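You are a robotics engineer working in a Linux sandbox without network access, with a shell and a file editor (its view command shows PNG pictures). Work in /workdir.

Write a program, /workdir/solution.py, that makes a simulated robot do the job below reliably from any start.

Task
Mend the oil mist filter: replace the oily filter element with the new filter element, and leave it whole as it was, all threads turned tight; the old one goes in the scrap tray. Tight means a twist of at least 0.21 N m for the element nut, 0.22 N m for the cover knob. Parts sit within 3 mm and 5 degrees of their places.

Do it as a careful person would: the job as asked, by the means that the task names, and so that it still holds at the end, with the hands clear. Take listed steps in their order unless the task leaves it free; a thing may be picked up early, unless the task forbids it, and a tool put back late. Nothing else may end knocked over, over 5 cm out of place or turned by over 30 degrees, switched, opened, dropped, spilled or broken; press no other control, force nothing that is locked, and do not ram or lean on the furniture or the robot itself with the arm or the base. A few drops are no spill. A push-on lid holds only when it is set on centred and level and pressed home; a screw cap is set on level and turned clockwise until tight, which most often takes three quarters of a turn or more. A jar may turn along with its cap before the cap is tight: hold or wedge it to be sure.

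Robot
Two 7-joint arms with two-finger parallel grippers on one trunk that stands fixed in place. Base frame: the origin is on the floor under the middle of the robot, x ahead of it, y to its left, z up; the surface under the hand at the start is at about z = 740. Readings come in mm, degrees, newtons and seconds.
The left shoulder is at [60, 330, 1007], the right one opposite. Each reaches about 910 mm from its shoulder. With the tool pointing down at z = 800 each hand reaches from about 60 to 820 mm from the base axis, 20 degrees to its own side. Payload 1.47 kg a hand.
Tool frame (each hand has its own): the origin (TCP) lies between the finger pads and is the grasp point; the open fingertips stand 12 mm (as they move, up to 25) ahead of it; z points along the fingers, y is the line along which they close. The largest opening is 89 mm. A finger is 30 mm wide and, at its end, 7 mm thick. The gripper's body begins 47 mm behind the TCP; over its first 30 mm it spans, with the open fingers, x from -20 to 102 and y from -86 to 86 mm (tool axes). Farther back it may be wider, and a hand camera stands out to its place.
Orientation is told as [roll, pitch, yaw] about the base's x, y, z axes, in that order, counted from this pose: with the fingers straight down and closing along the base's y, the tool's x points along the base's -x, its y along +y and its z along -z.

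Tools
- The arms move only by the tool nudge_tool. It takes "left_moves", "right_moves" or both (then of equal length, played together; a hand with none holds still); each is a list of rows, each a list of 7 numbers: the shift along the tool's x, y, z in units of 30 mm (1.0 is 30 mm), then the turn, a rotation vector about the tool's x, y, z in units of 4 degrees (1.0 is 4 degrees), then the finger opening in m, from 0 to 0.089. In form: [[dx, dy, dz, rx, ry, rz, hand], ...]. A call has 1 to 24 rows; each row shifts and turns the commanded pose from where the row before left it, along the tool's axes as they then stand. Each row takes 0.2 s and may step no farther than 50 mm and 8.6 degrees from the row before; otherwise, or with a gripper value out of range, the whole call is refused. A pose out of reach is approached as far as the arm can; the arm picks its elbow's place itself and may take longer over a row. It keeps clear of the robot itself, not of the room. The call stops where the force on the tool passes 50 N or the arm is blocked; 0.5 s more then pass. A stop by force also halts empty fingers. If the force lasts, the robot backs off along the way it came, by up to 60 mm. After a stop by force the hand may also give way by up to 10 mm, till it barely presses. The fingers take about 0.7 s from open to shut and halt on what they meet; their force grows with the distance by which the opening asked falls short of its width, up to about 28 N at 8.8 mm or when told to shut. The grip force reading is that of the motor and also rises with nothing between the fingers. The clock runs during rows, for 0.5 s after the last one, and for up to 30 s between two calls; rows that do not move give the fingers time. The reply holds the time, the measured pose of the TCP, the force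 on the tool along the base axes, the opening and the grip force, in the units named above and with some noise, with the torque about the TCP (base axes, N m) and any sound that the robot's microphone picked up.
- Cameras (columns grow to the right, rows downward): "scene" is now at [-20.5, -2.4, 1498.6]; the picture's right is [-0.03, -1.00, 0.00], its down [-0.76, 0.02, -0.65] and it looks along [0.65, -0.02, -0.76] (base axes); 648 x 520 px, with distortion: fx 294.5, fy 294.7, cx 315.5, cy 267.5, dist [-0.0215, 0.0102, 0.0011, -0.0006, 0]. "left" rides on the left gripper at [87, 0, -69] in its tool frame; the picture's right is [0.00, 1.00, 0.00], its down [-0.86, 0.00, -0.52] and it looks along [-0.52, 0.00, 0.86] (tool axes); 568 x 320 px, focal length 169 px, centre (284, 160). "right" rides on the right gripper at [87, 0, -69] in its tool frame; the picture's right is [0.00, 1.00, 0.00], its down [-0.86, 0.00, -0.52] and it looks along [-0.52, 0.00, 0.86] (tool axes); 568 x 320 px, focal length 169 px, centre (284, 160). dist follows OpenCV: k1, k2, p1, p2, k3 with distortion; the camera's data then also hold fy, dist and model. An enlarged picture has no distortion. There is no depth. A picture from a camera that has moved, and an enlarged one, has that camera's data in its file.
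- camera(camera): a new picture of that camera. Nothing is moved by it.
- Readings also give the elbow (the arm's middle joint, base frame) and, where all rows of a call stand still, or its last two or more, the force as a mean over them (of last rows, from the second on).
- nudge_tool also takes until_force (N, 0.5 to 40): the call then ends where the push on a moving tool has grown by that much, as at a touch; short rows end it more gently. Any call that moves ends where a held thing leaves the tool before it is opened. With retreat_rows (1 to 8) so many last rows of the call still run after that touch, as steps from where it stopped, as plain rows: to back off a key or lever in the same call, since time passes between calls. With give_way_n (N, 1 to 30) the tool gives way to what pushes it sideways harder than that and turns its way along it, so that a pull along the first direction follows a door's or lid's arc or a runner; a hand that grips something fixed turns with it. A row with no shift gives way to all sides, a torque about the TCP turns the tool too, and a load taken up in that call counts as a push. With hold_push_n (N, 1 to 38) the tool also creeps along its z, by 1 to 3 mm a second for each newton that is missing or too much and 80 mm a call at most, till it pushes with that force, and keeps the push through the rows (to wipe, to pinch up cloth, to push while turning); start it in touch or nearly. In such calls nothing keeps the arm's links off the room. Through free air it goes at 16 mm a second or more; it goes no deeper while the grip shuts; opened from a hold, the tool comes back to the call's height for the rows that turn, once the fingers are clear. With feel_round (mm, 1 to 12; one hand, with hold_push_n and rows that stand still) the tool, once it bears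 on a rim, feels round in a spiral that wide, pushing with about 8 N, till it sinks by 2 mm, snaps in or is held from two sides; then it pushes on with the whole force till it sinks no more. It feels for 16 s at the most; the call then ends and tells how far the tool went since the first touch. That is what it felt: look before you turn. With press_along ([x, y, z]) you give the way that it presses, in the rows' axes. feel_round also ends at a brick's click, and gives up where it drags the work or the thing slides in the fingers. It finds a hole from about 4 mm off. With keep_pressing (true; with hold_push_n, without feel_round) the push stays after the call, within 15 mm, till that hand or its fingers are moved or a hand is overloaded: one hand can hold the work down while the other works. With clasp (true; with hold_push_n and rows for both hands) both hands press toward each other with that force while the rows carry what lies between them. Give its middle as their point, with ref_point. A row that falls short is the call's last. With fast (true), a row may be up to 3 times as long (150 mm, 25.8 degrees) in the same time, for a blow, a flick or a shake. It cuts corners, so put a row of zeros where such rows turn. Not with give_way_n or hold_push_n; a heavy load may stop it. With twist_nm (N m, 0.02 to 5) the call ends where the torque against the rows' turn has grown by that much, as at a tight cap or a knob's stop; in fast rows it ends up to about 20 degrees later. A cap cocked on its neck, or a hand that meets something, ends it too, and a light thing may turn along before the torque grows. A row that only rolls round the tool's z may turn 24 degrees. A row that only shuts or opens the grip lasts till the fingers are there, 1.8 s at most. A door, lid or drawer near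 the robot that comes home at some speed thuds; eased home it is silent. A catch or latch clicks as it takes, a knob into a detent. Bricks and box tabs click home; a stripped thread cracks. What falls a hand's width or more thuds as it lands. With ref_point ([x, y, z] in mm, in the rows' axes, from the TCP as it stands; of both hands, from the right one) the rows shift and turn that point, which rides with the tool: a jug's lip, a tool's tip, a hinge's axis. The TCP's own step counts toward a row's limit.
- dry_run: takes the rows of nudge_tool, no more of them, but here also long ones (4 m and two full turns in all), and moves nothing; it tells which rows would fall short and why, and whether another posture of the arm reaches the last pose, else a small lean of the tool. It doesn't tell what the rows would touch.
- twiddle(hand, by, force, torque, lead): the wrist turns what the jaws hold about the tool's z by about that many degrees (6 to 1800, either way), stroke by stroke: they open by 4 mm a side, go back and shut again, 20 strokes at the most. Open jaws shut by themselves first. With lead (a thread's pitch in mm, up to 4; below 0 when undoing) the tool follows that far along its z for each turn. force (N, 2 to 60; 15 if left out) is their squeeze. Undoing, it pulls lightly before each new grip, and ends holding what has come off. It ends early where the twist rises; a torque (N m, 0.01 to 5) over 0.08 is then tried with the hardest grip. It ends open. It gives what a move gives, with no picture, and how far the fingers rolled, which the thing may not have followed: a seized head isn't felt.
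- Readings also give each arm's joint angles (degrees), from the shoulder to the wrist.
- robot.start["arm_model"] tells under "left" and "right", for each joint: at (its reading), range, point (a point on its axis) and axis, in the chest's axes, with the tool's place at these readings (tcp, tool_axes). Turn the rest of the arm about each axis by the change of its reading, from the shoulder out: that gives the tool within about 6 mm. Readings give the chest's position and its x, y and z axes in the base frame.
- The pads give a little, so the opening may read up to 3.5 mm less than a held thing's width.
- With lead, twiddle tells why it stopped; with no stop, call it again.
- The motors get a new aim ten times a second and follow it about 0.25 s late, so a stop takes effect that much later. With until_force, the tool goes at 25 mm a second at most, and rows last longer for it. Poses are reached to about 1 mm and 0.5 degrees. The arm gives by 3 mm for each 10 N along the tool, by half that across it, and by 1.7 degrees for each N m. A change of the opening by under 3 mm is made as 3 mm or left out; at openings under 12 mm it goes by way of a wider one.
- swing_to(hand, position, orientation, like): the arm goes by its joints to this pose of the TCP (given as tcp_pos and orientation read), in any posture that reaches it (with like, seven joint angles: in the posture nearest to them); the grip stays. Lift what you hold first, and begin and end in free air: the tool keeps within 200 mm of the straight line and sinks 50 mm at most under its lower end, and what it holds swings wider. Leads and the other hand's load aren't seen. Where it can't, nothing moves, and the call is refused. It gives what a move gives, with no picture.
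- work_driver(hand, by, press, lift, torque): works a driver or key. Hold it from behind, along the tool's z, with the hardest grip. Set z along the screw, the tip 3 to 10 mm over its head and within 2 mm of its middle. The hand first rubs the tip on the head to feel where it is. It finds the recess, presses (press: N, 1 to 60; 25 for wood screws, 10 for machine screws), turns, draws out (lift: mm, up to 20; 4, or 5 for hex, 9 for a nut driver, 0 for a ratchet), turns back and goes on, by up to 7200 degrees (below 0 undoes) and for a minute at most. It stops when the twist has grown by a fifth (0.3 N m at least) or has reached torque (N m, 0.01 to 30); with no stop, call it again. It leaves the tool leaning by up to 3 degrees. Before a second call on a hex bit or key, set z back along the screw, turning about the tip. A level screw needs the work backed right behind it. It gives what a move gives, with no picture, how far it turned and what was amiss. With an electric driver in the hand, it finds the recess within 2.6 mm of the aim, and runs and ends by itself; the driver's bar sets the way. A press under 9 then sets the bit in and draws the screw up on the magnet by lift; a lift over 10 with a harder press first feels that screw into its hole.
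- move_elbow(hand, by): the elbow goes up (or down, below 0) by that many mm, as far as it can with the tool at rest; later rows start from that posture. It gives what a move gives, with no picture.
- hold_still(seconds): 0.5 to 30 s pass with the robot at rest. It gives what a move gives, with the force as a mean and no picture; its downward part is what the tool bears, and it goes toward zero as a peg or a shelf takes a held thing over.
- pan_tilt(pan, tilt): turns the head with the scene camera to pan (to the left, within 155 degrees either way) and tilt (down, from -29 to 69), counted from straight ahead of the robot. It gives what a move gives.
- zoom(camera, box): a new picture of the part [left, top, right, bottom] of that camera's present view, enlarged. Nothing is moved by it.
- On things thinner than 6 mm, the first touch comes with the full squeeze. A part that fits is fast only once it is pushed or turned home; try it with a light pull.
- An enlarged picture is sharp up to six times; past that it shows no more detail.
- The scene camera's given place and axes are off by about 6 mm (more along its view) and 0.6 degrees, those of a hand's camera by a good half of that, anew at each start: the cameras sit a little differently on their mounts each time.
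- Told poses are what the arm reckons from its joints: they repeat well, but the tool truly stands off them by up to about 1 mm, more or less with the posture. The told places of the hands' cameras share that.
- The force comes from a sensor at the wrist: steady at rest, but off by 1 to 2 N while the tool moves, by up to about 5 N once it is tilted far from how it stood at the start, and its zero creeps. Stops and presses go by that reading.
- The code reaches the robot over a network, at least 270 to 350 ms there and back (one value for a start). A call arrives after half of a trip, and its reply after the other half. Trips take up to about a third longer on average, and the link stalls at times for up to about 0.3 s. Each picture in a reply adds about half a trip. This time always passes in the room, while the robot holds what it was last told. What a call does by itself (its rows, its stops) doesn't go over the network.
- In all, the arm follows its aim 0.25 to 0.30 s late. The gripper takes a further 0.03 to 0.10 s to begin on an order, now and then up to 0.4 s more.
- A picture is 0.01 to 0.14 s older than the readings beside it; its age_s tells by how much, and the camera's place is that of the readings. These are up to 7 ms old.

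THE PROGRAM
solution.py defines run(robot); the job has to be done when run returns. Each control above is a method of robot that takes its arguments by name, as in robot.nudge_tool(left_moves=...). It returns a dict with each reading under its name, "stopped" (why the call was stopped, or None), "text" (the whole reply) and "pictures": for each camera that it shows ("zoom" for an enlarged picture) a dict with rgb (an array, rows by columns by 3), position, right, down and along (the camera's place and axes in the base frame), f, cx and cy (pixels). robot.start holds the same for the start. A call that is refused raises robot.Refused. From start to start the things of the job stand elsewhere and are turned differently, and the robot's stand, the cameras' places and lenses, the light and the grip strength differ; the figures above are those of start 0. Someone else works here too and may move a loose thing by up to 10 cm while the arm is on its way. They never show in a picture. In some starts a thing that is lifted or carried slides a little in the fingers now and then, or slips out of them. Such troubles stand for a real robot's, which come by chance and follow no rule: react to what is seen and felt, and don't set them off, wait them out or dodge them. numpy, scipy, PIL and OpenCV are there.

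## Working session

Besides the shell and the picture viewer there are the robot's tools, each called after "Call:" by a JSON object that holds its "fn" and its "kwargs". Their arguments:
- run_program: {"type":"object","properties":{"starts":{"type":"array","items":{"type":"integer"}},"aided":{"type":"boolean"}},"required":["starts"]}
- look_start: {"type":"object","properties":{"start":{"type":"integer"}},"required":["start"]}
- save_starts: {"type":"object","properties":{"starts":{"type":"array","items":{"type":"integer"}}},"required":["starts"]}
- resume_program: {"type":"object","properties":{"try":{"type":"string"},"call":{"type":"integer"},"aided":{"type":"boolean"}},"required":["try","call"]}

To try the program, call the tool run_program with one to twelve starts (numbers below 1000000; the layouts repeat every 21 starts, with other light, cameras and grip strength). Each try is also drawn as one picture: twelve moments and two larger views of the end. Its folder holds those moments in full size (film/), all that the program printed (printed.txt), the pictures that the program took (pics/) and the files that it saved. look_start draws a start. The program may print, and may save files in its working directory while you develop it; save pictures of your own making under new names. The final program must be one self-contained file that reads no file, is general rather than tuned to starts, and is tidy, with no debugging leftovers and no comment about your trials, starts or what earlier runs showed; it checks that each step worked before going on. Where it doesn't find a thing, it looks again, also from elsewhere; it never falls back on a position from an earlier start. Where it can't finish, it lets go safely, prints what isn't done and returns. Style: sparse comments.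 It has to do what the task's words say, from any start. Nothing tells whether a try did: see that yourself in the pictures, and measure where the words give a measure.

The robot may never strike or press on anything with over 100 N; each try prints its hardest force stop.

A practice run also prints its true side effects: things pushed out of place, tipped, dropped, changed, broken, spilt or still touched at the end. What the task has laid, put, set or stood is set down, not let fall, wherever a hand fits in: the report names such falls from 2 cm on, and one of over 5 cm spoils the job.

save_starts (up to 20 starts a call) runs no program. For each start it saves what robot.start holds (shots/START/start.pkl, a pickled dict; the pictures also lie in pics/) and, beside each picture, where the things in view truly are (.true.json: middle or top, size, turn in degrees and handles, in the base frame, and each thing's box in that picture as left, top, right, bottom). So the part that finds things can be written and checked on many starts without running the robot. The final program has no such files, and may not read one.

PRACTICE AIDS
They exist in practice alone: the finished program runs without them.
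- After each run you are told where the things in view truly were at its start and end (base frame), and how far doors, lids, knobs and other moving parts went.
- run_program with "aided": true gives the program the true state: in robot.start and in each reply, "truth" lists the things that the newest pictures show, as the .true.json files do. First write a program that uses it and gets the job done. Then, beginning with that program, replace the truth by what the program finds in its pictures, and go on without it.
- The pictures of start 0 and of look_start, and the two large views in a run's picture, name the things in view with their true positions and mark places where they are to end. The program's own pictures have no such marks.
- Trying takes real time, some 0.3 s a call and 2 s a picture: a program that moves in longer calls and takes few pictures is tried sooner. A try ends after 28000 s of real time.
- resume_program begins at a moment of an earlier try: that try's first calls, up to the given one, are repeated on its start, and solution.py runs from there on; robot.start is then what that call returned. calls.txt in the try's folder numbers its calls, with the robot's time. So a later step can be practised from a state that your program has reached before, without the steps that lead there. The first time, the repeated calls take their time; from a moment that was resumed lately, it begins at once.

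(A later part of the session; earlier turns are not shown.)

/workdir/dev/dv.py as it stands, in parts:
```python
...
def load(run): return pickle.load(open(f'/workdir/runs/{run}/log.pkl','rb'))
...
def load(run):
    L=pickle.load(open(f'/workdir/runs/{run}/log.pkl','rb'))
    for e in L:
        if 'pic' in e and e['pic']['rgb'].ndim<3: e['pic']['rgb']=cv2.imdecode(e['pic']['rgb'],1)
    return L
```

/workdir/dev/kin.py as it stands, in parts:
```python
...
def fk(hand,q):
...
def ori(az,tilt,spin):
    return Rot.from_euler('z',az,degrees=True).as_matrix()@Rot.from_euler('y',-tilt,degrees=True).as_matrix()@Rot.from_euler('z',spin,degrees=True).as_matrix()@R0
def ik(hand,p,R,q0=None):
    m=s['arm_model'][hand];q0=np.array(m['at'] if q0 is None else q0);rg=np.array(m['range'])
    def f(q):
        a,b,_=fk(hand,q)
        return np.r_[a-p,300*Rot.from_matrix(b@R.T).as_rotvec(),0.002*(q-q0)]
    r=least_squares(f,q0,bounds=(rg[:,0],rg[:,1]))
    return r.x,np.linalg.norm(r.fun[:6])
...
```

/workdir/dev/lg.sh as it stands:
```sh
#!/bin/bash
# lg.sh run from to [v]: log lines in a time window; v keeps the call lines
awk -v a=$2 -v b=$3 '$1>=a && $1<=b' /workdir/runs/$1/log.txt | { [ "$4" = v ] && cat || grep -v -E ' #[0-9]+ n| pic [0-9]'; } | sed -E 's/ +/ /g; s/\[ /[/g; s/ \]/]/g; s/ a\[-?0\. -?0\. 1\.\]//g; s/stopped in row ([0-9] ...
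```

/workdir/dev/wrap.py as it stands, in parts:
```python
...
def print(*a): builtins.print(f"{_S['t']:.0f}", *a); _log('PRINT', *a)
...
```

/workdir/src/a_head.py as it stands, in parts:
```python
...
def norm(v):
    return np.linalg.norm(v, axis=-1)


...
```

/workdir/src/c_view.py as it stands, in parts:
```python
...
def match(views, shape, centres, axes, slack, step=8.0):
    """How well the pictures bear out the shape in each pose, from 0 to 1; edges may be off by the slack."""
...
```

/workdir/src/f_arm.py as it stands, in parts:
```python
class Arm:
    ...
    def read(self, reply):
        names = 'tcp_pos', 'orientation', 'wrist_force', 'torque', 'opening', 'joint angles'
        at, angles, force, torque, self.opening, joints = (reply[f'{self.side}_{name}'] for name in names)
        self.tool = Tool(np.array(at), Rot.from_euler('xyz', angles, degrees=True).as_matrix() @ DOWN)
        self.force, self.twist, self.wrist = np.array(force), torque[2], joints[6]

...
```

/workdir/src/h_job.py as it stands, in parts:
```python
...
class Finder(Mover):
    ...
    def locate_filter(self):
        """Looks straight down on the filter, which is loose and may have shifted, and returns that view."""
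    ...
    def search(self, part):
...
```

```bash
cd /workdir
grep -E 'PRINT|measure_grip|< insert|< search|> stand_up|< nip_up|< catch|> achieve' runs/011_start3/log.txt | sed -E 's/ +/ /g; s/\[ /[/g; s/-> None//; s/world P.*TRUE/TRUE/' | cut -c1-150
```

```text
 40.5 > achieve . cover knob
 141.8 = measure_grip  grip[0.13 0. 16.7 ] p0.0 TRUE [581.0, 40.0, 794.0] yaw-8.0 tilt0 @141.8
 154.6 > achieve . filter cover
 184.3 = measure_grip  grip[-20.48 0. 21.92] p45.1 TRUE [640.0, 320.0, 820.0] yaw-75.0 tilt0 @184.3
 196.7 > achieve . element nut
 297.2 = measure_grip  grip[-1.05 0. 19.69] p0.0 TRUE [498.0, 299.0, 825.0] yaw-114.0 tilt0 @297.2
 311.4 > achieve . pressure disc
 336.6 = measure_grip  grip[0.21 0. 20.97] p-0.1 TRUE [558.0, 400.0, 798.0] yaw-66.0 tilt0 @336.6
 349.2 > achieve . oily element
 384.1 = measure_grip  grip[-14.7 0. 14.69] p45.0 TRUE [533.0, -88.0, 837.0] yaw-115.0 tilt0 @384.1
 400.7 > achieve . new element
 427.4 = measure_grip  grip[-14.58 0. 14.64] p45.1 TRUE [590.0, 180.0, 956.0] yaw160.0 tilt0 @427.4
 519.7 < insert -> False
 535.8 = measure_grip  grip[-11.67 0. 18.95] p45.2 TRUE [628.0, 457.0, 807.0] yaw-148.0 tilt35 @535.8
 568.6 < search -> P[602.3 452.6 780. ] a[0. 0. 1.] TRUE [602.0, 452.0, 780.0] yaw-151.0 tilt0 @568.6
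 587.2 PRINT new element: the fingers did not close on it
 617.8 < search -> P[694.2 474.8 780. ] a[0. 0. 1.] TRUE [693.0, 475.0, 780.0] yaw-151.0 tilt0 @617.8
 644.8 = measure_grip  grip[-14.99 0. 15.25] p45.1 TRUE [589.0, 190.0, 956.0] yaw-178.0 tilt0 @644.8
 779.8 < insert -> False
 793.1 = measure_grip  grip[-15.45 0. 15.75] p45.1 TRUE [640.0, 460.0, 801.0] yaw-151.0 tilt1 @793.1
 823.5 = measure_grip  grip[-14.75 0. 14.8 ] p45.2 TRUE [584.0, 189.0, 956.0] yaw-178.0 tilt0 @823.5
 956.1 < insert -> False
 971.5 = measure_grip  grip[-14.75 0. 14.73] p45.3 TRUE [639.0, 460.0, 801.0] yaw-150.0 tilt0 @971.5
1001.6 = measure_grip  grip[-13.99 0. 14.73] p45.1 TRUE [586.0, 189.0, 957.0] yaw-178.0 tilt0 @1001.6
1125.9 < insert -> False
1139.4 = measure_grip  grip[-14.67 0. 15.07] p45.2 TRUE [638.0, 461.0, 801.0] yaw-150.0 tilt0 @1139.4
1170.8 = measure_grip  grip[-14.9 0. 14.6] p45.2 TRUE [590.0, 188.0, 957.0] yaw-178.0 tilt0 @1170.8
1287.4 < insert -> False
1302.2 = measure_grip  grip[-14.87 0. 14.51] p45.2 TRUE [639.0, 460.0, 802.0] yaw-150.0 tilt0 @1302.2
1337.0 = measure_grip  grip[-14.92 0. 15.03] p45.1 TRUE [590.0, 218.0, 956.0] yaw-175.0 tilt0 @1337.0
1355.3 < insert -> True
1360.0 > achieve . pressure disc
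1384.0 = measure_grip  grip[0.24 0. 20.84] p0.0 TRUE [590.0, 217.0, 931.0] yaw-86.0 tilt0 @1384.0
1401.4 < insert -> True
1406.0 > achieve . element nut
1436.4 = measure_grip  grip[-1.2 0. 20.7] p0.0 TRUE [590.0, 217.0, 935.0] yaw18.0 tilt1 @1436.4
1455.4 < insert -> True
1468.5 < catch_thread -> True
1600.2 < nip_up -> 0.25 TRUE [590.0, 218.0, 884.0] yaw98.0 tilt0 @1476.3
1604.7 > achieve . filter cover
1634.7 = measure_grip  grip[-19.96 0. 24.19] p45.0 TRUE [592.0, 218.0, 976.0] yaw-85.0 tilt0 @1634.7
1654.9 < insert -> True
1660.8 > achieve . cover knob
1687.6 = measure_grip  grip[-1.04 0. 17.59] p-0.0 TRUE [590.0, 218.0, 938.0] yaw149.0 tilt1 @1687.6
1699.4 < insert -> True
1712.6 < catch_thread -> True
1818.2 < nip_up -> 0.32 TRUE [589.0, 217.0, 914.0] yaw-131.0 tilt0 @1719.9
1823.3 PRINT The filter is mended.
```

```bash
cd /workdir && head -c 600 runs/011_start12/calls.txt; echo; W=190 dev/lg.sh 011_start12 165 200 v | grep '#' | head -30; grep -h -o -E '[-0-9.]+, [-0-9.]+\] f .* q7 [-0-9.]+' runs/011_start1/log.txt | head -0
```

```text
1 1.0 s nudge_tool
2 4.3 s nudge_tool
3 8.0 s swing_to
4 9.6 s nudge_tool
5 9.9 s camera
6 11.4 s nudge_tool
7 11.8 s camera
8 12.4 s zoom
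9 13.0 s zoom
10 13.5 s zoom
11 14.1 s zoom
12 25.8 s nudge_tool
13 26.1 s camera
14 28.6 s nudge_tool
15 29.0 s zoom
16 30.9 s nudge_tool
17 32.3 s nudge_tool
18 32.7 s zoom
19 35.0 s nudge_tool
20 35.5 s zoom
21 38.9 s nudge_tool
22 39.4 s zoom
23 42.4 s nudge_tool
24 44.3 s nudge_tool
25 44.8 s zoom
26 47.1 s nudge_tool
27 50.1 s nudge_tool
28 53.0 s nudge_tool
29 54.9 s nudge_tool
30 58.8 s nudge_tool
31 62.8 s nudge_tool
32 64.7 s nudge_tool
33 68.6 s 
 168.9 #76 n8 [639.1, 130.2, 953.5] [0.1, 45.2, 161.4] f [0.6 0.4 0.4] tq -0.07 op 83.6 q7 34.9
 173.6 #77 n19 [639.5, 131.3, 879.2] [0.0, 45.2, 161.4] f [0.9 0.2 0.3] tq -0.06 op 83.6 q7 47.1
 175.7 #78 n1 [639.3, 130.2, 878.6] [0.1, 45.1, 161.4] f [0.8 0.4 0.4] tq -0.06 op 57.6 q7 47.1
 177.6 #79 n4 [639.2, 130.8, 886.4] [0.0, 45.1, 161.4] f [0.6 0.3 -0.8] tq -0.06 op 57.6 q7 47.7
 183.3 #80 n24 [639.5, 130.4, 1005.6] [0.1, 45.2, 161.5] f [0.6 0.3 -0.3] tq -0.07 op 57.6 q7 16.6
 187.5 #82 n10 [561.5, -0.2, 928.6] [0.0, 45.0, 146.9] f [1.3 -0.3 -1.2] tq -0.06 op 57.6 q7 62.7
 191.8 #83 n16 [561.5, -0.1, 849.0] [0.0, 45.0, 146.9] f [0.6 0.4 -0.7] tq -0.07 op 57.6 q7 60.3
 194.7 #85 n3 [560.6, 0.1, 847.8] [0.0, 44.9, 146.9] f [0.7 0.3 -0.5] tq -0.07 op 57.6 q7 60.0
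 196.2 #86 n3 [560.6, 0.1, 836.0] [0.0, 44.9, 146.9] f [0.9 0.3 -0.6] tq -0.08 op 57.6 q7 58.9
 198.5 #87 n12 [560.7, 0.5, 826.8] [0.0, 45.0, 146.9] f [0.3 0.3 0.3] tq -0.05 op 57.6 q7 60.1 STOP7 uf
 200.0 #88 n9 [560.4, 0.6, 826.8] [0.0, 45.0, 146.9] f [0.6 0.4 0.9] tq -0.07 op 57.6 q7 59.9 STOP3 uf
```

```bash
cd /workdir && W=150 dev/lg.sh 011_start3 420 525 v | grep -v 'pic '| sed -E 's/\[-?0\.[0-9], 4[45]\.[0-9], 16[0-9]\.[0-9]\]//; s/ tq.*q7/ q7/' | head -75
```

```text
 420.6 #204 n3 [731.1, -13.2, 820.9] [0.2, 45.0, 153.1] f [0.3 0.3 -0.3] q7 22.4
 420.6 = feel 821.75 -> False at [731.1 -13.2 820.9] f[0.3 0.3 -0.3]
 420.6 > put_on_rod new element
 420.6 > locate_filter 
 424.9 #205 n17 [523.7, 199.7, 976.1]  f [0.2 0.1 -0.3] q7 -1.5
 424.9 score 0.55 P[590.2 179.7 749.3]
 424.9 < locate_filter -> . [590.23 179.67 749.32] TRUE [590.0, 180.0, 828.0]
 427.4 #207 n5 [591.1, 180.1, 975.5]  f [0.2 0.1 -0.5] q7 -1.1
 427.4 score 0.45 P[591. 180.1 954.7]
 427.4 = measure_grip  grip[-14.58 0. 14.64] p45.1 world P[591. 180.1 954.7] TRUE [590.0, 180.0, 956.0] yaw160.0 tilt0 @427.4
 427.4 > insert T[590.1 179.7 852.] b-16 t45 15
 430.1 #209 n3 [590.9, 179.9, 976.7]  f [0.1 0.4 -0.5] q7 -1.0
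 431.6 #210 n3 [590.1, 180.2, 977.3]  f [0. 0.3 -0.4] q7 -3.9
 433.0 #211 n3 [591.3, 184.8, 977.3]  f [0.2 0. -0.7] q7 0.8
 434.8 #212 n3 [586.6, 165.8, 979.3]  f [0.2 -0. -0.6] q7 0.3
 436.3 #213 n3 [583.7, 167.1, 982.9] [1.3, 45.4, 162.4] f [0.8 3.1 -0.6] q7 -15.6
 436.3 = settle T[590.1 179.7 977.7] b-16 t45  at [583.7 167.1 982.9] f[0.8 3.1 -0.6]
 438.2 #214 n24 [596.6, 203.4, 945.5] [1.4, 43.2, 168.5] f [-4.5 -6.3 2.7] q7 -8.3 STOP5 uf
 439.2 #215 n24 [594.6, 201.0, 948.3] [1.8, 43.4, 168.7] f [0. 0.3 -0.7] q7 -8.7 STOP1 uf
 440.7 #216 n24 [593.4, 200.5, 944.9] [1.9, 43.3, 168.8] f [-1.2 -1.1 -0.2] q7 -9.7 STOP3 uf
 442.0 #217 n24 [593.8, 200.5, 944.9] [1.8, 43.4, 168.7] f [-0.2 -0.6 -0.1] q7 -11.1 STOP3 uf
 442.0 = feel 866.98 -> True at [593.8 200.5 944.9] f[-0.2 -0.6 -0.1]
 443.1 #218 n1 [594.7, 202.2, 947.9] [1.9, 43.4, 168.8] f [0.4 0. -0.5] q7 -10.6
 444.7 #219 n3 [590.3, 177.6, 948.0]  f [0.1 -0. -0.4] q7 -9.1
 446.1 #220 n3 [591.7, 179.7, 948.3]  f [0.4 0.3 -0.4] q7 -9.2
 446.1 = settle T[591.3 179.7 947.9] b-16 t45  at [591.7 179.7 948.3] f[0.4 0.3 -0.4]
 449.5 #221 n21 [592.4, 179.4, 911.9]  f [0.2 -0.7 -0.5] q7 -3.5 STOP12 uf
 450.9 #222 n15 [592.3, 179.1, 911.4]  f [1.4 -1.5 -0.5] q7 -3.5 STOP3 uf
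 450.9 = feel 866.98 -> True at [592.3 179.1 911.4] f[1.4 -1.5 -0.5]
 451.9 #223 n1 [592.1, 180.5, 914.1]  f [0.2 0.1 -0.5] q7 -3.6
 453.4 #224 n3 [590.7, 180.8, 914.6]  f [0.8 -0.2 0.] q7 -3.4
 454.8 #225 n3 [589.2, 180.3, 915.1]  f [1. -1.3 0.9] q7 -1.2
 454.8 = settle T[589.2 180.4 914.4] b-16 t45  at [589.2 180.3 915.1] f[1. -1.3 0.9]
 456.2 #226 n12 [589.0, 179.5, 914.2]  f [0.6 -3.2 -0.3] q7 -1.1 STOP3 uf
 457.6 #227 n16 [589.5, 179.5, 913.8]  f [1.6 -3.2 0.3] q7 -1.1 STOP3 uf
 457.6 = feel 866.98 -> True at [589.5 179.5 913.8] f[1.6 -3.2 0.3]
 459.5 #228 n1 [588.4, 180.1, 917.1]  f [0.5 -0.1 -0.5] q7 -1.4
 461.0 #229 n3 [589.8, 177.7, 917.0]  f [0.3 0.1 -0.4] q7 -2.2
 463.2 #230 n3 [590.5, 179.7, 916.9]  f [0.2 0.1 -0.4] q7 -3.8
 464.7 #231 n3 [590.7, 179.0, 916.6]  f [0.2 0.4 -0.3] q7 -4.1
 464.7 = settle T[590.5 178.6 916.8] b-16 t45  at [590.7 179. 916.6] f[0.2 0.4 -0.3]
 466.4 #232 n13 [590.7, 177.3, 909.0]  f [1.7 -1.8 0.1] q7 -4.1 STOP4 uf
 467.8 #233 n15 [591.2, 176.9, 908.3]  f [1.1 -2.4 -0.4] q7 -4.2 STOP3 uf
 467.8 = feel 866.98 -> True at [591.2 176.9 908.3] f[1.1 -2.4 -0.4]
 468.8 #234 n1 [590.9, 178.6, 911.4]  f [0.3 -1.8 -0.6] q7 -4.2
 470.3 #235 n3 [590.9, 179.0, 911.8]  f [0.4 -3.4 -0.4] q7 -3.2
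 471.7 #236 n3 [589.2, 178.7, 912.3]  f [1. -0.9 0.6] q7 -4.3
 473.2 #237 n3 [589.4, 178.6, 912.3]  f [1.1 -1.4 2.4] q7 -3.7
 474.6 #238 n3 [589.4, 178.5, 912.0]  f [0.3 -2.8 3.4] q7 -4.5
 476.1 #239 n3 [589.7, 178.5, 911.6]  f [0.4 -3.3 4.] q7 -1.6
 477.6 #240 n3 [589.7, 178.4, 911.6]  f [3.4 -3.7 3.] q7 -2.8
 477.6 = settle T[589.2 179. 911.3] b-16 t45  at [589.7 178.4 911.6] f[3.4 -3.7 3.]
 478.9 #241 n12 [588.8, 177.9, 911.5]  f [0.9 -3.5 0.3] q7 -3.0 STOP3 uf
 480.2 #242 n15 [589.4, 177.7, 910.9]  f [2.2 -2.4 0.1] q7 -3.7 STOP3 uf
 480.2 = feel 866.98 -> True at [589.4 177.7 910.9] f[2.2 -2.4 0.1]
 481.3 #243 n1 [588.6, 179.0, 913.1]  f [1.9 -3.8 -0.5] q7 -3.1
 482.9 #244 n3 [591.9, 182.2, 914.3]  f [0.2 -1.1 0.9] q7 -2.9
 484.4 #245 n3 [592.1, 179.0, 913.7]  f [0. 0.1 -0.4] q7 -1.3
 485.9 #246 n3 [593.0, 179.2, 913.8]  f [-0. 0.1 -0.5] q7 -1.3
 487.3 #247 n3 [592.6, 180.3, 914.4]  f [0.1 0.5 -0.5] q7 -3.1
 488.8 #248 n3 [592.4, 178.6, 913.1]  f [0.1 0.6 -0.5] q7 -3.3
 488.8 = settle T[592.5 179.7 913.9] b-16 t45  at [592.4 178.6 913.1] f[0.1 0.6 -0.5]
 490.3 #249 n12 [593.1, 178.3, 909.8]  f [1.4 -1.8 -0.7] q7 -4.5 STOP4 uf
 491.8 #250 n15 [593.0, 178.1, 909.4]  f [0.3 -2.3 0.1] q7 -4.9 STOP3 uf
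 491.8 = feel 866.98 -> True at [593. 178.1 909.4] f[0.3 -2.3 0.1]
 492.9 #251 n1 [592.2, 179.8, 912.3]  f [0.6 -0.7 -0.3] q7 -4.2
 494.3 #252 n3 [589.1, 179.8, 913.7]  f [2. -1.9 0.5] q7 -3.9
 495.8 #253 n3 [589.1, 179.9, 914.0]  f [2.9 -4. 1.4] q7 -2.3
 497.2 #254 n3 [588.8, 179.9, 913.7]  f [3.8 -5.3 2.4] q7 -2.8
 498.6 #255 n3 [589.0, 180.0, 914.0]  f [4.7 -6.4 3.8] q7 -1.4
 500.1 #256 n3 [589.0, 179.9, 913.7]  f [5.2 -7.8 4.4] q7 -4.3
 500.1 = settle T[588.4 181.4 912.4] b-16 t45  at [589. 179.9 913.7] f[5.2 -7.8 4.4]
 501.4 #257 n12 [589.0, 179.9, 913.7]  f [0.4 -0.6 -0.4] q7 -4.7 STOP2 uf
 502.8 #258 n16 [589.2, 179.2, 912.7]  f [1.2 -2.7 -0.5] q7 -4.7 STOP3 uf
 502.8 = feel 866.98 -> True at [589.2 179.2 912.7] f[1.2 -2.7 -0.5]
```

```bash
cd /workdir && cat dev/kin.py | head -70; ls runs runs/008_start0; python3 -c "
import pickle
s=pickle.load(open('shots/0/start.pkl','rb'));import pprint;pprint.pprint(s['arm_model']['left'],width=200)"
```

```text
import numpy as np,pickle
from scipy.spatial.transform import Rotation as Rot
from scipy.optimize import least_squares
s=pickle.load(open('/workdir/shots/0/start.pkl','rb'))
def fk(hand,q):
    m=s['arm_model'][hand]
    R=np.eye(3);t=np.zeros(3);pts=[]
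    for p,a,d in zip(m['point'],m['axis'],np.radians(np.array(q)-m['at'])):
        p=np.array(p);a=np.array(a);a=a/np.linalg.norm(a)
        pts.append(R@p+t)
        Ri=Rot.from_rotvec(a*d).as_matrix()
        t=t+R@(p-Ri@p);R=R@Ri
    c=np.array(s['chest position'])
    return R@np.array(m['tcp'])+t+c,R@np.array(m['tool_axes']).T,np.array(pts)+c
R0=np.diag([-1.,1,-1])
def ori(az,tilt,spin):
    return Rot.from_euler('z',az,degrees=True).as_matrix()@Rot.from_euler('y',-tilt,degrees=True).as_matrix()@Rot.from_euler('z',spin,degrees=True).as_matrix()@R0
def ik(hand,p,R,q0=None):
    m=s['arm_model'][hand];q0=np.array(m['at'] if q0 is None else q0);rg=np.array(m['range'])
    def f(q):
        a,b,_=fk(hand,q)
        return np.r_[a-p,300*Rot.from_matrix(b@R.T).as_rotvec(),0.002*(q-q0)]
    r=least_squares(f,q0,bounds=(rg[:,0],rg[:,1]))
    return r.x,np.linalg.norm(r.fun[:6])
if __name__=='__main__':
    np.set_printoptions(precision=0,suppress=True)
    for p,t in [((590,180,923),0),((690,80,923),0),((690,80,950),0),((690,80,980),0),((690,80,1000),0),((690,80,1000),20),((690,80,1000),30),((845,8,800),30),((845,8,800),40),((845,8,800),45),((817,-60,800),40),((817,-60,800),45),((817,-60,800),55),((729,-124,800),30),((635,-190,800),20),((635,-190,800),30),((635,-190,900),30)]:
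        az=np.degrees(np.arctan2(p[1]-330,p[0]-60))
        q,e=ik('left',np.array(p),ori(az,t,180),[40,0,0,100,0,90,0])
        print(p,t,round(az),q,round(e,1))
runs:
002_start0
003_start0
004_start0
005_start0
005_start10
005_start13
006_start0
006_start10
006_start13
006_start5
007_start0
008_start0
008_start1
008_start2
008_start3
008_start4
009_start0
009_start1
009_start10
009_start13
009_start17
009_start18
009_start2
009_start3
009_start5
009_start7
009_start8
009_start9
010_start0
010_start2
010_start5
011_start1
011_start10
011_start11
011_start12
011_start13
011_start14
011_start3
011_start4
011_start6
011_start7
011_start8
011_start9

runs/008_start0:
calls.txt
film
film.png
log.pkl
log.txt
pics
printed.txt
solution.py
{'at': [68.71, -35.13, -25.93, 107.27, -15.05, 104.56, -136.87],
 'axis': [[0.0, 0.0, -1.0], [0.9317, 0.3631, 0.0], [0.2089, -0.5361, -0.8179], [0.7081, 0.6598, -0.2516], [-0.7061, 0.662, -0.2514], [0.684, 0.7295, -0.0003], [0.0003, 0.0002, 1.0]],
 'point': [[60.0, 330.0, 0.0], [60.0, 330.0, 0.0], [-1.2, 487.1, 239.6], [34.2, 459.4, 266.8], [276.1, 260.3, 425.3], [276.1, 260.3, 425.3], [331.5, 208.3, 328.3]],
 'range': [[-175.0, 175.0], [-116.0, 118.0], [-175.0, 175.0], [-3.0, 181.0], [-175.0, 175.0], [-95.0, 178.0], [-175.0, 175.0]],
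 'slides': [False, False, False, False, False, False, False],
 'tcp': [331.5, 208.3, 178.5],
 'tool_axes': [[-1.0, 0.0004, 0.0003], [0.0004, 1.0, -0.0002], [-0.0003, -0.0002, -1.0]]}
```

```bash
cd /workdir && grep -l -i 'joint' runs/00[2-8]*/log.txt runs/00[2-8]*/printed.txt 2>/dev/null | head; head -c 1500 runs/008_start0/log.txt; echo; grep -n -m12 '45\.[0-9], 16' runs/008_start0/log.txt | cut -c1-260; cat shots/0/start.pkl | strings | grep -i -m5 -E 'elbow|posture'
```

```text
runs/003_start0/printed.txt
go t 2.7 p [ 250.  -450.1 1100.4] o [0.1, 0.0, 0.1] f [0.2 0.3 0.1] tq [-0.03, 0.03, 0.0] op 88.8 0.0 q7 -160.6
swing t 6.5 p [ 529.9  180.4 1040.3] o [0.2, -0.1, 164.1] f [-0.2 -0.2  0.1] tq [0.03, -0.04, 0.02] op 88.8 0.1 q7 1.3
go t 8.7 p [589.3 179.6 956.1] o [0.2, -0.1, 164.0] f [-0.2 -0.3 -0.2] tq [0.05, -0.05, 0.0] op 52.1 0.0 q7 -2.1
settle t 10.9 p [589.9 179.6 925.1] o [0.2, -0.1, 164.1] f [ 0.09 -0.07 -0.19] tq [0.01, -0.02, 0.0] op 52.1 0.1 q7 -2.3
roll t 12.8 p [589.8 180.3 925.5] o [0.0, -0.2, 66.6] f [-0.1 -0.1  0. ] tq [0.03, -0.02, 0.0] op 52.1 0.0 q7 -96.5
grip t 14.4 p [589.8 179.9 925.8] o [0.0, -0.2, 66.5] f [ 0.04 -0.18  0.12] tq [0.02, -0.03, 0.04] op 35.9 28.4 q7 -96.5
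   T cover knob [590.0, 180.0, 908.0] -90.0 0
  loosen t 16.3 p [589.8 179.9 925.8] o [0.0, -0.2, 69.3] f [-0.4   0.45  2.15] tq [0.02, 0.0, -0.06] op 35.9 28.0 q7 -93.8
  loosen t 17.7 p [589.8 179.9 925.8] o [0.0, -0.2, 72.3] f [-0.21  0.65  2.62] tq [0.01, 0.01, -0.05] op 35.9 27.9 q7 -90.9
  loosen t 19.2 p [589.8 179.9 925.8] o [0.0, -0.2, 75.3] f [-0.33  0.69  2.49] tq [0.0, -0.02, -0.04] op 35.9 27.9 q7 -88.0
  loosen t 20.6 p [589.8 179.9 925.8] o [0.0, -0.2, 78.6] f [-0.41  0.35  2.5 ] tq [0.01, -0.02, -0.05] op 35.9 27.8 q7 -84.8
  loosen t 22.1 p [589.8 179.9 925.8] o [0.0, -0.2, 81.4] f [-0.59  0.14  2.41] tq [0.06, -0.01, -0.04] op 35.9 27.9 q7 -82.0
  loosen t 23.6 p [589.8 179.9 925.8] o [0.0, -0.2, 84.5] f [-0.45  0.2   2.56] tq [0.02, 0.02, -0.02] op 35.9 27.8 q7 -79.0
rbash: strings: command not found
```

```bash
cd /workdir && cat > dev/k2.py <<'EOF'
exec(open('dev/kin.py').read().split("if __name__")[0])
np.set_printoptions(precision=0,suppress=True,linewidth=200)
def jac(q):
    p,R,_=fk('left',q);J=[]
    for k in range(7):
        d=np.zeros(7);d[k]=.01;a,b,_=fk('left',q+d)
        J.append(np.r_[(a-p)/300,Rot.from_matrix(b@R.T).as_rotvec()]/np.radians(.01))
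    return np.array(J).T
for p in [(590,180,977),(590,180,850),(640,130,880),(640,130,1005),(560,0,828),(690,80,977),(690,80,850),(640,460,800),(500,300,780),(820,-30,800),(520,132,1070)]:
    out=''
    for t in (0,25,35,45,65):
        az=np.degrees(np.arctan2(p[1]-330,p[0]-60))
        q,e=ik('left',np.array(p),ori(az,t,180),[-az,0,0,90,0,80-t,0])
        s_=np.linalg.svd(jac(q))[1][-1]
        out+=f' | t{t} q2 {q[1]:3.0f} q4 {q[3]:3.0f} q6 {q[5]:3.0f} s{s_:.2f}'+('!' if e>1 else '')
    print(p,out)
EOF
python3 dev/k2.py; for s in 1 3 4 6 7 8 9 10 11 12 13 14; do echo -n "$s: "; grep -E ' #[0-9]+ n' runs/011_start$s/log.txt | python3 -c "
import sys,re,numpy as np
o=[]
for l in sys.stdin:
    m=re.search(r'\[(.*?)\] \[(.*?)\].*q7 ([-0-9.]+)',l);p=eval(m[1]);a=eval(m[2]);q=float(m[3])
    spin=(a[2]-180-np.degrees(np.arctan2(p[1]-330,p[0]-60))+180)%360-180
    o.append((float(l.split()[0]),(q-spin+180)%360-180,a[1]))
o=np.array(o)[3:]
print(' '.join('%d'%o[(o[:,0]>=t)&(o[:,0]<t+50),1][np.abs(o[(o[:,0]>=t)&(o[:,0]<t+50),1]).argmax()] for t in range(0,int(o[-1,0])-20,50)))"; done
```

```text
(590, 180, 977)  | t0 q2  15 q4  96 q6  69 s0.35 | t25 q2  -0 q4 125 q6  30 s0.30 | t35 q2  -3 q4 134 q6  14 s0.17 | t45 q2  -3 q4 141 q6  -3 s0.04 | t65 q2   6 q4 150 q6 -41 s0.21
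(590, 180, 850)  | t0 q2  23 q4 107 q6  50 s0.38 | t25 q2  13 q4 132 q6  10 s0.18 | t35 q2  14 q4 139 q6  -8 s0.10 | t45 q2  18 q4 144 q6 -26 s0.18 | t65 q2  33 q4 145 q6 -63 s0.36
(640, 130, 880)  | t0 q2  32 q4  87 q6  61 s0.32 | t25 q2  20 q4 117 q6  19 s0.26 | t35 q2  19 q4 125 q6   2 s0.16 | t45 q2  20 q4 131 q6 -16 s0.15 | t65 q2  32 q4 134 q6 -51 s0.32
(640, 130, 1005)  | t0 q2  29 q4  72 q6  79 s0.26 | t25 q2  10 q4 108 q6  37 s0.36 | t35 q2   6 q4 118 q6  21 s0.23 | t45 q2   5 q4 127 q6   4 s0.10 | t65 q2  11 q4 136 q6 -32 s0.17
(560, 0, 828)  | t0 q2  33 q4  94 q6  52 s0.34 | t25 q2  23 q4 121 q6  10 s0.23 | t35 q2  24 q4 128 q6  -7 s0.17 | t45 q2  27 q4 133 q6 -25 s0.21 | t65 q2  40 q4 134 q6 -59 s0.37
(690, 80, 977)  | t0 q2  50 q4  42 q6  88 s0.11 | t25 q2  23 q4  94 q6  38 s0.35 | t35 q2  20 q4 105 q6  21 s0.27 | t45 q2  18 q4 113 q6   3 s0.16 | t65 q2  24 q4 122 q6 -31 s0.21
(690, 80, 850)  | t0 q2  49 q4  64 q6  67 s0.22 | t25 q2  33 q4 101 q6  21 s0.34 | t35 q2  32 q4 109 q6   4 s0.24 | t45 q2  33 q4 115 q6 -14 s0.21 | t65 q2  43 q4 118 q6 -46 s0.33
(640, 460, 800)  | t0 q2  35 q4  97 q6  48 s0.35 | t25 q2  27 q4 122 q6   6 s0.23 | t35 q2  28 q4 129 q6 -12 s0.19 | t45 q2  32 q4 133 q6 -29 s0.25 | t65 q2  46 q4 132 q6 -63 s0.39
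(500, 300, 780)  | t0 q2  14 q4 135 q6  31 s0.36 | t25 q2  11 q4 155 q6 -11 s0.10 | t35 q2  16 q4 159 q6 -30 s0.20 | t45 q2  25 q4 161 q6 -51 s0.29 | t65 q2  49 q4 155 q6 -89 s0.38
(820, -30, 800)  | t0 q2  78 q4  23 q6  68 s0.00! | t25 q2  82 q4  23 q6  49 s0.00! | t35 q2  73 q4  43 q6  29 s0.13 | t45 q2  69 q4  58 q6   8 s0.25 | t65 q2  74 q4  63 q6 -22 s0.24
(520, 132, 1070)  | t0 q2   4 q4  95 q6  81 s0.35 | t25 q2 -14 q4 124 q6  45 s0.43 | t35 q2 -19 q4 134 q6  30 s0.34 | t45 q2 -22 q4 143 q6  14 s0.25 | t65 q2 -19 q4 156 q6 -22 s0.14
1: -19 25 23 20 5 -5 -7 12 48 10 -4 8 8 8 -1 5 9 9
3: -19 25 23 19 -12 -12 -15 35 23 -4 -14 -20 60 -22 -22 -21 36 20 19 44 27 24 -126 -125 -14 -15 45 45 -28 -28 -19 -18 46 45 -14 -13 36
4: -19 19 19 53 21 21 19 67 66 41 22 22 22 111 122 20 19 20 20
6: 25 25 22 15 11 10 -4 -8 28 -9 -5 8 8 9 -5 9 9 15
7: 22 27 26 50 24 22 8 45 43 23 10 23 28 28 59 -101 -30 -30 57
8: -19 21 20 46 41 21 12 13 13 12 12 11 10 10 13 17 14 7
9: 22 27 26 53 48 27 11 61 63 37 13 30 30 67 -97 -101 -31 -31 56
10: -19 17 17 63 54 19 16 14 41 36 28 6 13 15 14 38 42 15 15 8
11: 20 25 24 61 61 25 14 52 79 113 20 29 29 20 120 52 26 27 14
12: 19 24 24 62 179 179 179 179 179 179
13: -19 20 20 50 22 22 19 63 65 19 23 24 24 137 138 21 23 23
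14: 24 24 24 62 17 16 5 26 114 47 27 29 29 113 107 25 28 28
```

```bash
cd /workdir && W=150 dev/lg.sh 011_start3 635 700 v | grep -v 'pic '| sed -E 's/\[-?0\.[0-9], 4[45]\.[0-9], 16[0-9]\.[0-9]\]//; s/ tq.*q7/ q7/' | head -48;  W=150 dev/lg.sh 011_start3 815 1300 | grep -E 'locate_filter ->|insert' | head -30
```

```text
 636.2 #326 n4 [694.4, 474.9, 808.9] [0.0, 44.8, -167.2] f [0.1 0.1 -0.4] q7 -5.7
 636.2 = feel 808.00 -> False at [694.4 474.9 808.9] f[0.1 0.1 -0.4]
 637.7 #327 n3 [694.4, 474.9, 820.9] [0.0, 44.8, -167.2] f [0.3 -0.1 -0.7] q7 -5.7
 637.7 = feel 820.00 -> False at [694.4 474.9 820.9] f[0.3 -0.1 -0.7]
 637.7 > put_on_rod new element
 637.7 > locate_filter 
 642.2 #328 n17 [522.3, 199.0, 977.7]  f [0. 0. -0.9] q7 60.3
 642.2 score 0.14 P[589.3 190. 749.3]
 642.2 < locate_filter -> . [589.35 190.02 749.32] TRUE [591.0, 217.0, 828.0]
 644.8 #330 n5 [589.1, 189.5, 977.5]  f [-0.2 0. -0.7] q7 48.5
 644.8 score 0.46 P[589.4 189.7 956.1] a[0. -0.01 1.]
 644.8 = measure_grip  grip[-14.99 0. 15.25] p45.1 world P[589.4 189.7 956.1] a[0. -0.01 1.] TRUE [589.0, 190.0, 956.0] yaw-178.0 tilt0 @644.8
 644.8 > insert T[589.1 190.1 852.7] b-15 t45 15
 647.5 #332 n3 [589.0, 189.9, 979.3]  f [-0.2 0. -0.6] q7 48.5
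 648.9 #333 n3 [589.1, 189.8, 978.1]  f [-0.1 0. -0.8] q7 48.4
 648.9 = settle T[589.1 190.1 978.4] b-15 t45  at [589.1 189.8 978.1] f[-0.1 0. -0.8]
 653.3 #334 n24 [590.0, 189.5, 923.7]  f [0.3 0.1 0.5] q7 -20.0 STOP16 uf
 654.6 #335 n19 [590.1, 189.3, 923.7]  f [0.7 -0.2 0.] q7 -20.3 STOP3 uf
 654.6 = feel 867.70 -> True at [590.1 189.3 923.7] f[0.7 -0.2 0.]
 655.7 #336 n1 [588.9, 190.0, 926.5]  f [-0.2 -0.5 -0.8] q7 -19.4
 657.2 #337 n3 [590.2, 190.0, 927.0]  f [-0. -0.2 -0.5] q7 -19.8
 657.2 = settle T[590.3 190.1 926.7] b-15 t45  at [590.2 190. 927.] f[-0. -0.2 -0.5]
 658.7 #338 n15 [591.1, 189.8, 922.9]  f [0.2 -0.6 0.4] q7 -20.4 STOP3 uf
 660.0 #339 n19 [591.5, 189.4, 922.4]  f [0.7 -0.1 -0.3] q7 -20.4 STOP3 uf
 660.0 = feel 867.70 -> True at [591.5 189.4 922.4] f[0.7 -0.1 -0.3]
 661.1 #340 n1 [590.2, 189.9, 925.7]  f [0.1 -0.2 -0.8] q7 -19.7
 662.6 #341 n3 [588.8, 190.1, 925.6]  f [-0.4 -1.4 -0.4] q7 -18.8
 664.0 #342 n3 [588.3, 190.2, 925.6]  f [0.5 -1.8 0.] q7 -18.2
 665.5 #343 n3 [588.3, 190.2, 925.6]  f [0.9 -2.2 0.7] q7 -18.2
 667.0 #344 n3 [588.1, 190.0, 925.5]  f [1.7 -3.2 1.3] q7 -19.2
 668.4 #345 n3 [588.3, 190.1, 925.6]  f [0.7 -4.1 1.6] q7 -19.6
 668.4 = settle T[588.2 190.8 925.4] b-15 t45  at [588.3 190.1 925.6] f[0.7 -4.1 1.6]
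 669.8 #346 n15 [588.5, 190.1, 925.3]  f [1.2 -3.3 0.] q7 -18.1 STOP3 uf
 671.2 #347 n20 [588.8, 190.1, 925.2]  f [1.1 -2.3 -0.3] q7 -18.5 STOP3 uf
 671.2 = feel 867.70 -> True at [588.8 190.1 925.2] f[1.1 -2.3 -0.3]
 672.4 #348 n1 [587.3, 190.6, 926.8]  f [0.3 -3.2 -1.2] q7 -16.6
 673.8 #349 n3 [588.4, 190.0, 927.9]  f [-0.7 -2.5 -0.7] q7 -18.2
 675.3 #350 n3 [589.7, 189.7, 928.6]  f [0.1 -1.5 -0.6] q7 -21.2
 676.7 #351 n3 [589.6, 189.3, 928.1]  f [0. -0.5 -0.8] q7 -22.2
 676.7 = settle T[589.5 188.9 928.2] b-15 t45  at [589.6 189.3 928.1] f[0. -0.5 -0.8]
 678.4 #352 n16 [590.9, 188.8, 923.0]  f [0.9 -0.2 -0.2] q7 -22.2 STOP4 uf
 679.6 #353 n19 [590.6, 189.8, 923.4]  f [1.9 -0.8 0.] q7 -21.4 STOP2 uf
 679.6 = feel 867.70 -> True at [590.6 189.8 923.4] f[1.9 -0.8 0.]
 680.8 #354 n1 [589.2, 189.4, 925.9]  f [0. 0.1 -0.5] q7 -21.6
 682.2 #355 n3 [589.4, 190.1, 926.6]  f [0. -1.6 -0.4] q7 -20.3
 683.6 #356 n3 [589.4, 190.2, 926.6]  f [-0.3 -3. -0.4] q7 -19.7
 685.1 #357 n3 [589.6, 190.1, 926.3]  f [-1.2 -4.2 -0.4] q7 -20.3
 686.6 #358 n3 [589.4, 190.4, 926.4]  f [-0.2 -4.6 -0.4] q7 -19.0
 821.0 < locate_filter -> . [583.81 189.24 749.32] TRUE [590.0, 217.0, 828.0]
 823.5 > insert T[583.7 189.3 852.2] b-15 t45 15
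 956.1 < insert -> False
 999.0 < locate_filter -> . [587.51 188.69 749.32] TRUE [590.0, 217.0, 828.0]
1001.6 > insert T[587. 188.8 851.6] b-15 t45 15
1125.9 < insert -> False
1168.1 < locate_filter -> . [590.45 188.35 749.32] TRUE [590.0, 217.0, 828.0]
1170.8 > insert T[590.6 188.3 852.2] b-15 t45 15
1287.4 < insert -> False
```

```bash
cd /workdir && cat > dev/st.py <<'EOF'
import sys,re,glob,numpy as np,collections
S=collections.defaultdict(list)
num=r'\[\s*([-0-9.]+),?\s+([-0-9.]+),?\s+([-0-9.]+)\s*\]'
for f in sorted(sum([glob.glob(f'runs/{r}_*/log.txt') for r in sys.argv[1:]],[])):
    L=open(f).read().split('\n');sc=None;part=None;stack=[]
    for l in L:
        m=re.search(r'score ([-0-9.]+) P'+num,l)
        if m: sc=float(m[1]);sp=np.array(m.groups()[1:],float)
        m=re.search(r'> (confirm|put_on_rod) (\w+ \w+)',l)
        if m: part=m[1][:4]+' '+m[2];rod=False
        m=re.search(r'< locate_filter.*TRUE '+num,l)
        if m:
            err=np.linalg.norm((np.array(m.groups(),float)-sp)[:2]);S['filter '+str(part)].append((sc,err,f[5:-8],l.split()[0]));rod=True
        m=re.search(r'< confirm -> (P|None)?.*TRUE '+num,l)
        if m and sc is not None:
            err=np.linalg.norm((np.array(m.groups()[1:],float)-sp)[:2]);S[part+(' rod' if rod else '')].append((sc,err,f[5:-8],l.split()[0]))
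for k in sorted(S):
    g=[x for x in S[k] if x[1]<2.5];b=[x for x in S[k] if x[1]>=2.5]
    print(f'{k:32s} n{len(g):3d} min',np.sort([x[0] for x in g])[:4],'med %.2f'%np.median([x[0] for x in g] or [0]),'err max %.1f'%max([x[1] for x in g] or [0]),'BAD',[(x[0],round(float(x[1])),x[2][4:],x[3]) for x in b][:4])
EOF
python3 dev/st.py 010 011
```

```text
conf cover knob                  n 30 min [0.45 0.46 0.48 0.51] med 0.60 err max 1.3 BAD []
conf cover knob rod              n 41 min [0.54 0.54 0.54 0.55] med 0.59 err max 1.8 BAD []
conf element nut                 n 36 min [0.53 0.53 0.54 0.54] med 0.59 err max 1.1 BAD []
conf element nut rod             n 54 min [0.6  0.61 0.61 0.61] med 0.64 err max 1.9 BAD []
conf filter cover                n 30 min [0.39 0.41 0.43 0.44] med 0.49 err max 1.5 BAD []
conf filter cover rod            n 28 min [0.3  0.31 0.34 0.34] med 0.38 err max 2.1 BAD []
conf new element                 n 18 min [0.51 0.52 0.53 0.53] med 0.56 err max 1.6 BAD []
conf new element rod             n 13 min [0.44 0.45 0.46 0.46] med 0.48 err max 1.3 BAD []
conf oily element                n 13 min [0.53 0.54 0.54 0.55] med 0.56 err max 1.5 BAD []
conf oily element rod            n 13 min [0.45 0.47 0.49 0.5 ] med 0.50 err max 1.6 BAD []
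conf pressure disc               n 24 min [0.61 0.61 0.61 0.62] med 0.65 err max 1.4 BAD []
conf pressure disc rod           n 26 min [0.51 0.52 0.55 0.56] med 0.61 err max 2.2 BAD []
filter conf cover knob           n 41 min [0.33 0.33 0.37 0.37] med 0.42 err max 1.8 BAD []
filter conf element nut          n 54 min [0.55 0.58 0.58 0.58] med 0.63 err max 1.9 BAD []
filter conf filter cover         n 28 min [0.27 0.36 0.37 0.37] med 0.45 err max 1.8 BAD []
filter conf new element          n 13 min [0.62 0.62 0.62 0.64] med 0.64 err max 1.0 BAD []
filter conf oily element         n 13 min [0.63 0.63 0.63 0.63] med 0.64 err max 1.0 BAD []
filter conf pressure disc        n 26 min [0.61 0.61 0.61 0.61] med 0.64 err max 1.1 BAD []
filter put_ cover knob           n 15 min [0.35 0.41 0.43 0.44] med 0.47 err max 1.1 BAD []
filter put_ element nut          n 13 min [0.6  0.6  0.62 0.62] med 0.64 err max 1.1 BAD []
filter put_ filter cover         n 16 min [0.38 0.39 0.4  0.4 ] med 0.41 err max 1.3 BAD []
filter put_ new element          n 15 min [0.5  0.5  0.51 0.51] med 0.53 err max 0.9 BAD [(0.14, 27, 'start3', '642.2'), (0.12, 28, 'start3', '821.0'), (0.14, 28, 'start3', '999.0'), (0.12, 29, 'start3', '1168.1')]
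filter put_ pressure disc        n 13 min [0.6  0.61 0.62 0.62] med 0.64 err max 1.0 BAD []
```

```bash
cd /workdir && for s in 1 4 6 7 9 10 11 13 14; do echo "== $s"; grep -E 'PRINT|measure_grip|insert|< search|> stand_up|< nip_up|< catch' runs/011_start$s/log.txt | sed -E 's/ +/ /g; s/\[ /[/g; s/-> None//; s/= measure_grip  ?grip/g/; s/> insert.*/i/; s/< insert -> /I/; s/< nip_up -> ([0-9.]+).*/NIP\1/; s/< catch_thread -> /C/; s/world P(\[[^]]*\]).*TRUE (\[[^]]*\]) yaw[-0-9.]* (tilt[0-9]*).*/\1\2\3/' | python3 -c "
import sys,re,numpy as np
out=[]
for l in sys.stdin:
    l=l.strip();m=re.match(r'([0-9.]+) g(\[.*?\]) p(\S+) \[(.*?)\]\[(.*?)\](tilt\d+)',l)
    if m:
        d=np.array(m[4].split(),float)-eval('['+m[5]+']');g=np.array(m[2][1:-1].split(),float)
        out.append(f'g({g[0]:.0f},{g[2]:.0f},{float(m[3]):.0f})e({d[0]:.0f},{d[1]:.0f},{d[2]:.0f},{m[6][4:]})')
    elif l.endswith(' i'): t0=float(l.split()[0])
    elif ' I' in l: out.append(l.split()[1]+f'{float(l.split()[0])-t0:.0f}s')
    else: out.append(l[:60])
print(' '.join(out))"; done
```

```text
== 1
g(-1,17,-0)e(-0,0,-1,0) g(-21,22,45)e(-1,0,-1,0) g(0,19,0)e(-1,0,-0,0) g(1,22,-0)e(0,0,0,0) g(-14,15,45)e(-0,0,-1,0) g(-14,15,45)e(0,-0,-0,0) ITrue19s g(0,24,-0)e(-0,1,-1,1) ITrue18s g(-1,24,-0)e(-0,-1,-1,2) ITrue17s 573.7 CTrue 690.7 NIP0.30 g(-22,22,45)e(1,-0,-1,0) ITrue18s g(-1,18,0)e(0,0,-1,0) ITrue10s 795.4 CTrue 901.2 NIP0.35 906.5 PRINT The filter is mended.
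== 4
g(-1,17,0)e(-0,1,-1,0) g(-20,22,45)e(0,0,-1,0) g(-1,19,-0)e(0,-0,-1,1) g(-0,21,-0)e(-1,0,-0,0) g(-14,14,45)e(1,0,-0,0) g(-14,15,45)e(1,0,-0,0) ITrue23s g(0,21,-0)e(-0,-0,-1,0) ITrue16s g(-0,21,-0)e(0,-1,-1,1) ITrue13s 550.8 CTrue 684.5 NIP0.27 g(-22,22,45)e(0,-1,-1,0) ITrue18s 751.1 PRINT cover knob: the fingers did not close on it 772.7 < search -> P[654.7 246.5 760.5] a[0. 0. 1.] TRUE [655 g(1,18,-0)e(0,-0,-1,1) ITrue15s 832.5 CTrue 941.0 NIP0.45 945.7 PRINT The filter is mended.
== 6
g(-1,17,0)e(-0,-0,-2,0) g(-21,23,45)e(0,0,-2,0) g(-0,21,-0)e(-0,-0,-1,0) g(-1,22,-0)e(-1,-1,-2,0) g(-14,14,45)e(1,-0,-0,0) g(-15,15,45)e(1,-0,-1,0) ITrue14s g(-1,22,-0)e(-0,-0,-1,0) ITrue17s g(-1,21,-0)e(0,0,-1,0) ITrue17s 537.2 CTrue 658.8 NIP0.29 g(-22,22,45)e(1,0,-0,0) ITrue26s g(0,17,-0)e(0,-0,-0,1) ITrue9s 765.7 CTrue 868.7 NIP0.38 874.1 PRINT The filter is mended.
== 7
g(-1,17,0)e(-1,-0,-2,0) g(-22,22,45)e(0,-0,-1,1) g(-1,19,-0)e(0,0,-1,0) g(-0,22,-0)e(-1,0,-1,0) g(-13,14,45)e(0,-1,-0,0) g(-15,15,45)e(1,-0,-1,0) ITrue24s g(-0,24,-0)e(0,-0,-1,0) ITrue15s 521.5 PRINT element nut: the fingers did not close on it 542.5 < search -> P[684.9 338.6 758. ] a[0. 0. 1.] TRUE [685 g(-1,26,-0)e(0,-1,-2,1) ITrue12s 596.8 CTrue 725.5 NIP0.31 g(-21,21,45)e(-0,-1,0,0) ITrue18s g(-1,18,0)e(0,-0,-1,0) ITrue12s 831.9 CTrue 936.4 NIP0.36 942.0 PRINT The filter is mended.
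== 9
g(-1,17,0)e(-1,1,-1,0) g(-20,21,45)e(0,0,-1,0) g(-1,20,0)e(-1,0,-1,0) g(-0,20,-0)e(0,0,0,0) g(-14,13,45)e(0,-1,0,0) g(-19,19,45)e(1,-0,-0,0) ITrue21s g(0,21,-0)e(0,-0,-0,0) ITrue12s g(-0,21,-0)e(0,-0,-0,0) ITrue9s 564.0 CTrue 666.5 NIP0.30 702.7 < search -> P[734.4 187.9 798. ] a[0. 0. 1.] TRUE [734 g(-21,22,45)e(0,-0,0,0) ITrue20s g(-1,17,-0)e(0,-0,-1,0) ITrue17s 818.2 CTrue 928.5 NIP0.34 934.2 PRINT The filter is mended.
== 10
g(-1,18,0)e(-1,1,-1,0) g(-21,21,45)e(0,0,0,0) 298.8 PRINT element nut: it slipped out of the fingers 318.1 < search -> P[690.5 81.7 885.1] a[0. 0. 1.] TRUE [690. g(-0,20,0)e(-2,1,-1,0) g(-1,21,-0)e(1,1,-0,0) g(-19,17,45)e(0,1,0,1) g(-15,15,45)e(0,2,-0,0) ITrue19s 522.9 < search -> P[599.8 44.9 754. ] a[0. 0. 1.] TRUE [599. g(-0,21,-0)e(-0,1,0,0) ITrue15s g(-1,21,0)e(1,0,-1,1) ITrue13s 626.7 CTrue 754.7 NIP0.25 g(-22,22,45)e(0,1,-2,0) ITrue23s g(-1,17,0)e(1,0,0,1) ITrue14s 865.2 CTrue 963.1 NIP0.31 968.2 PRINT The filter is mended.
== 11
g(-0,17,0)e(-0,-0,-1,0) g(-20,20,45)e(-1,-0,0,0) g(1,19,0)e(-1,-0,-1,0) g(-0,21,-0)e(-1,-0,-1,0) g(-14,14,45)e(0,-0,-0,0) g(-15,15,45)e(-0,-1,-1,0) ITrue22s g(-1,21,-0)e(-0,-1,-0,0) ITrue12s g(-1,21,-0)e(-1,-0,-1,0) ITrue14s 566.7 CTrue 694.2 NIP0.26 g(-22,22,45)e(-0,-1,-1,0) ITrue24s g(-1,17,-0)e(-0,-0,-1,0) ITrue12s 805.7 CTrue 916.9 NIP0.33 922.7 PRINT The filter is mended.
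== 13
g(-1,18,0)e(-1,0,-2,0) g(-20,21,45)e(0,-0,0,0) g(-0,20,-0)e(-0,0,-1,0) g(-0,21,0)e(-1,0,-1,0) g(-14,14,45)e(1,-0,-0,0) g(-15,15,45)e(0,0,-1,0) ITrue15s g(-1,22,0)e(-1,0,-2,0) ITrue14s g(-1,21,-0)e(-1,-0,-1,1) ITrue10s 545.2 CTrue 668.7 NIP0.28 g(-22,22,45)e(1,-0,-0,0) ITrue23s g(-0,18,-0)e(-0,0,0,1) ITrue14s 779.5 CTrue 890.3 NIP0.52 894.6 PRINT The filter is mended.
== 14
g(-1,17,0)e(-1,-0,-1,0) g(-20,21,45)e(-0,0,0,0) g(-1,19,-0)e(-0,0,-2,0) g(0,20,-0)e(-0,-0,0,0) g(-13,14,45)e(1,-1,0,0) g(-15,15,45)e(1,-1,-0,0) ITrue17s g(-1,22,-0)e(0,0,-1,0) ITrue12s g(-0,21,-0)e(0,-0,-1,1) ITrue9s 540.4 CTrue 664.1 NIP0.29 g(-21,21,45)e(-0,-0,-0,0) ITrue24s g(-0,18,-0)e(0,-0,-1,0) ITrue15s 777.8 CTrue 883.4 NIP0.38 888.0 PRINT The filter is mended.
```

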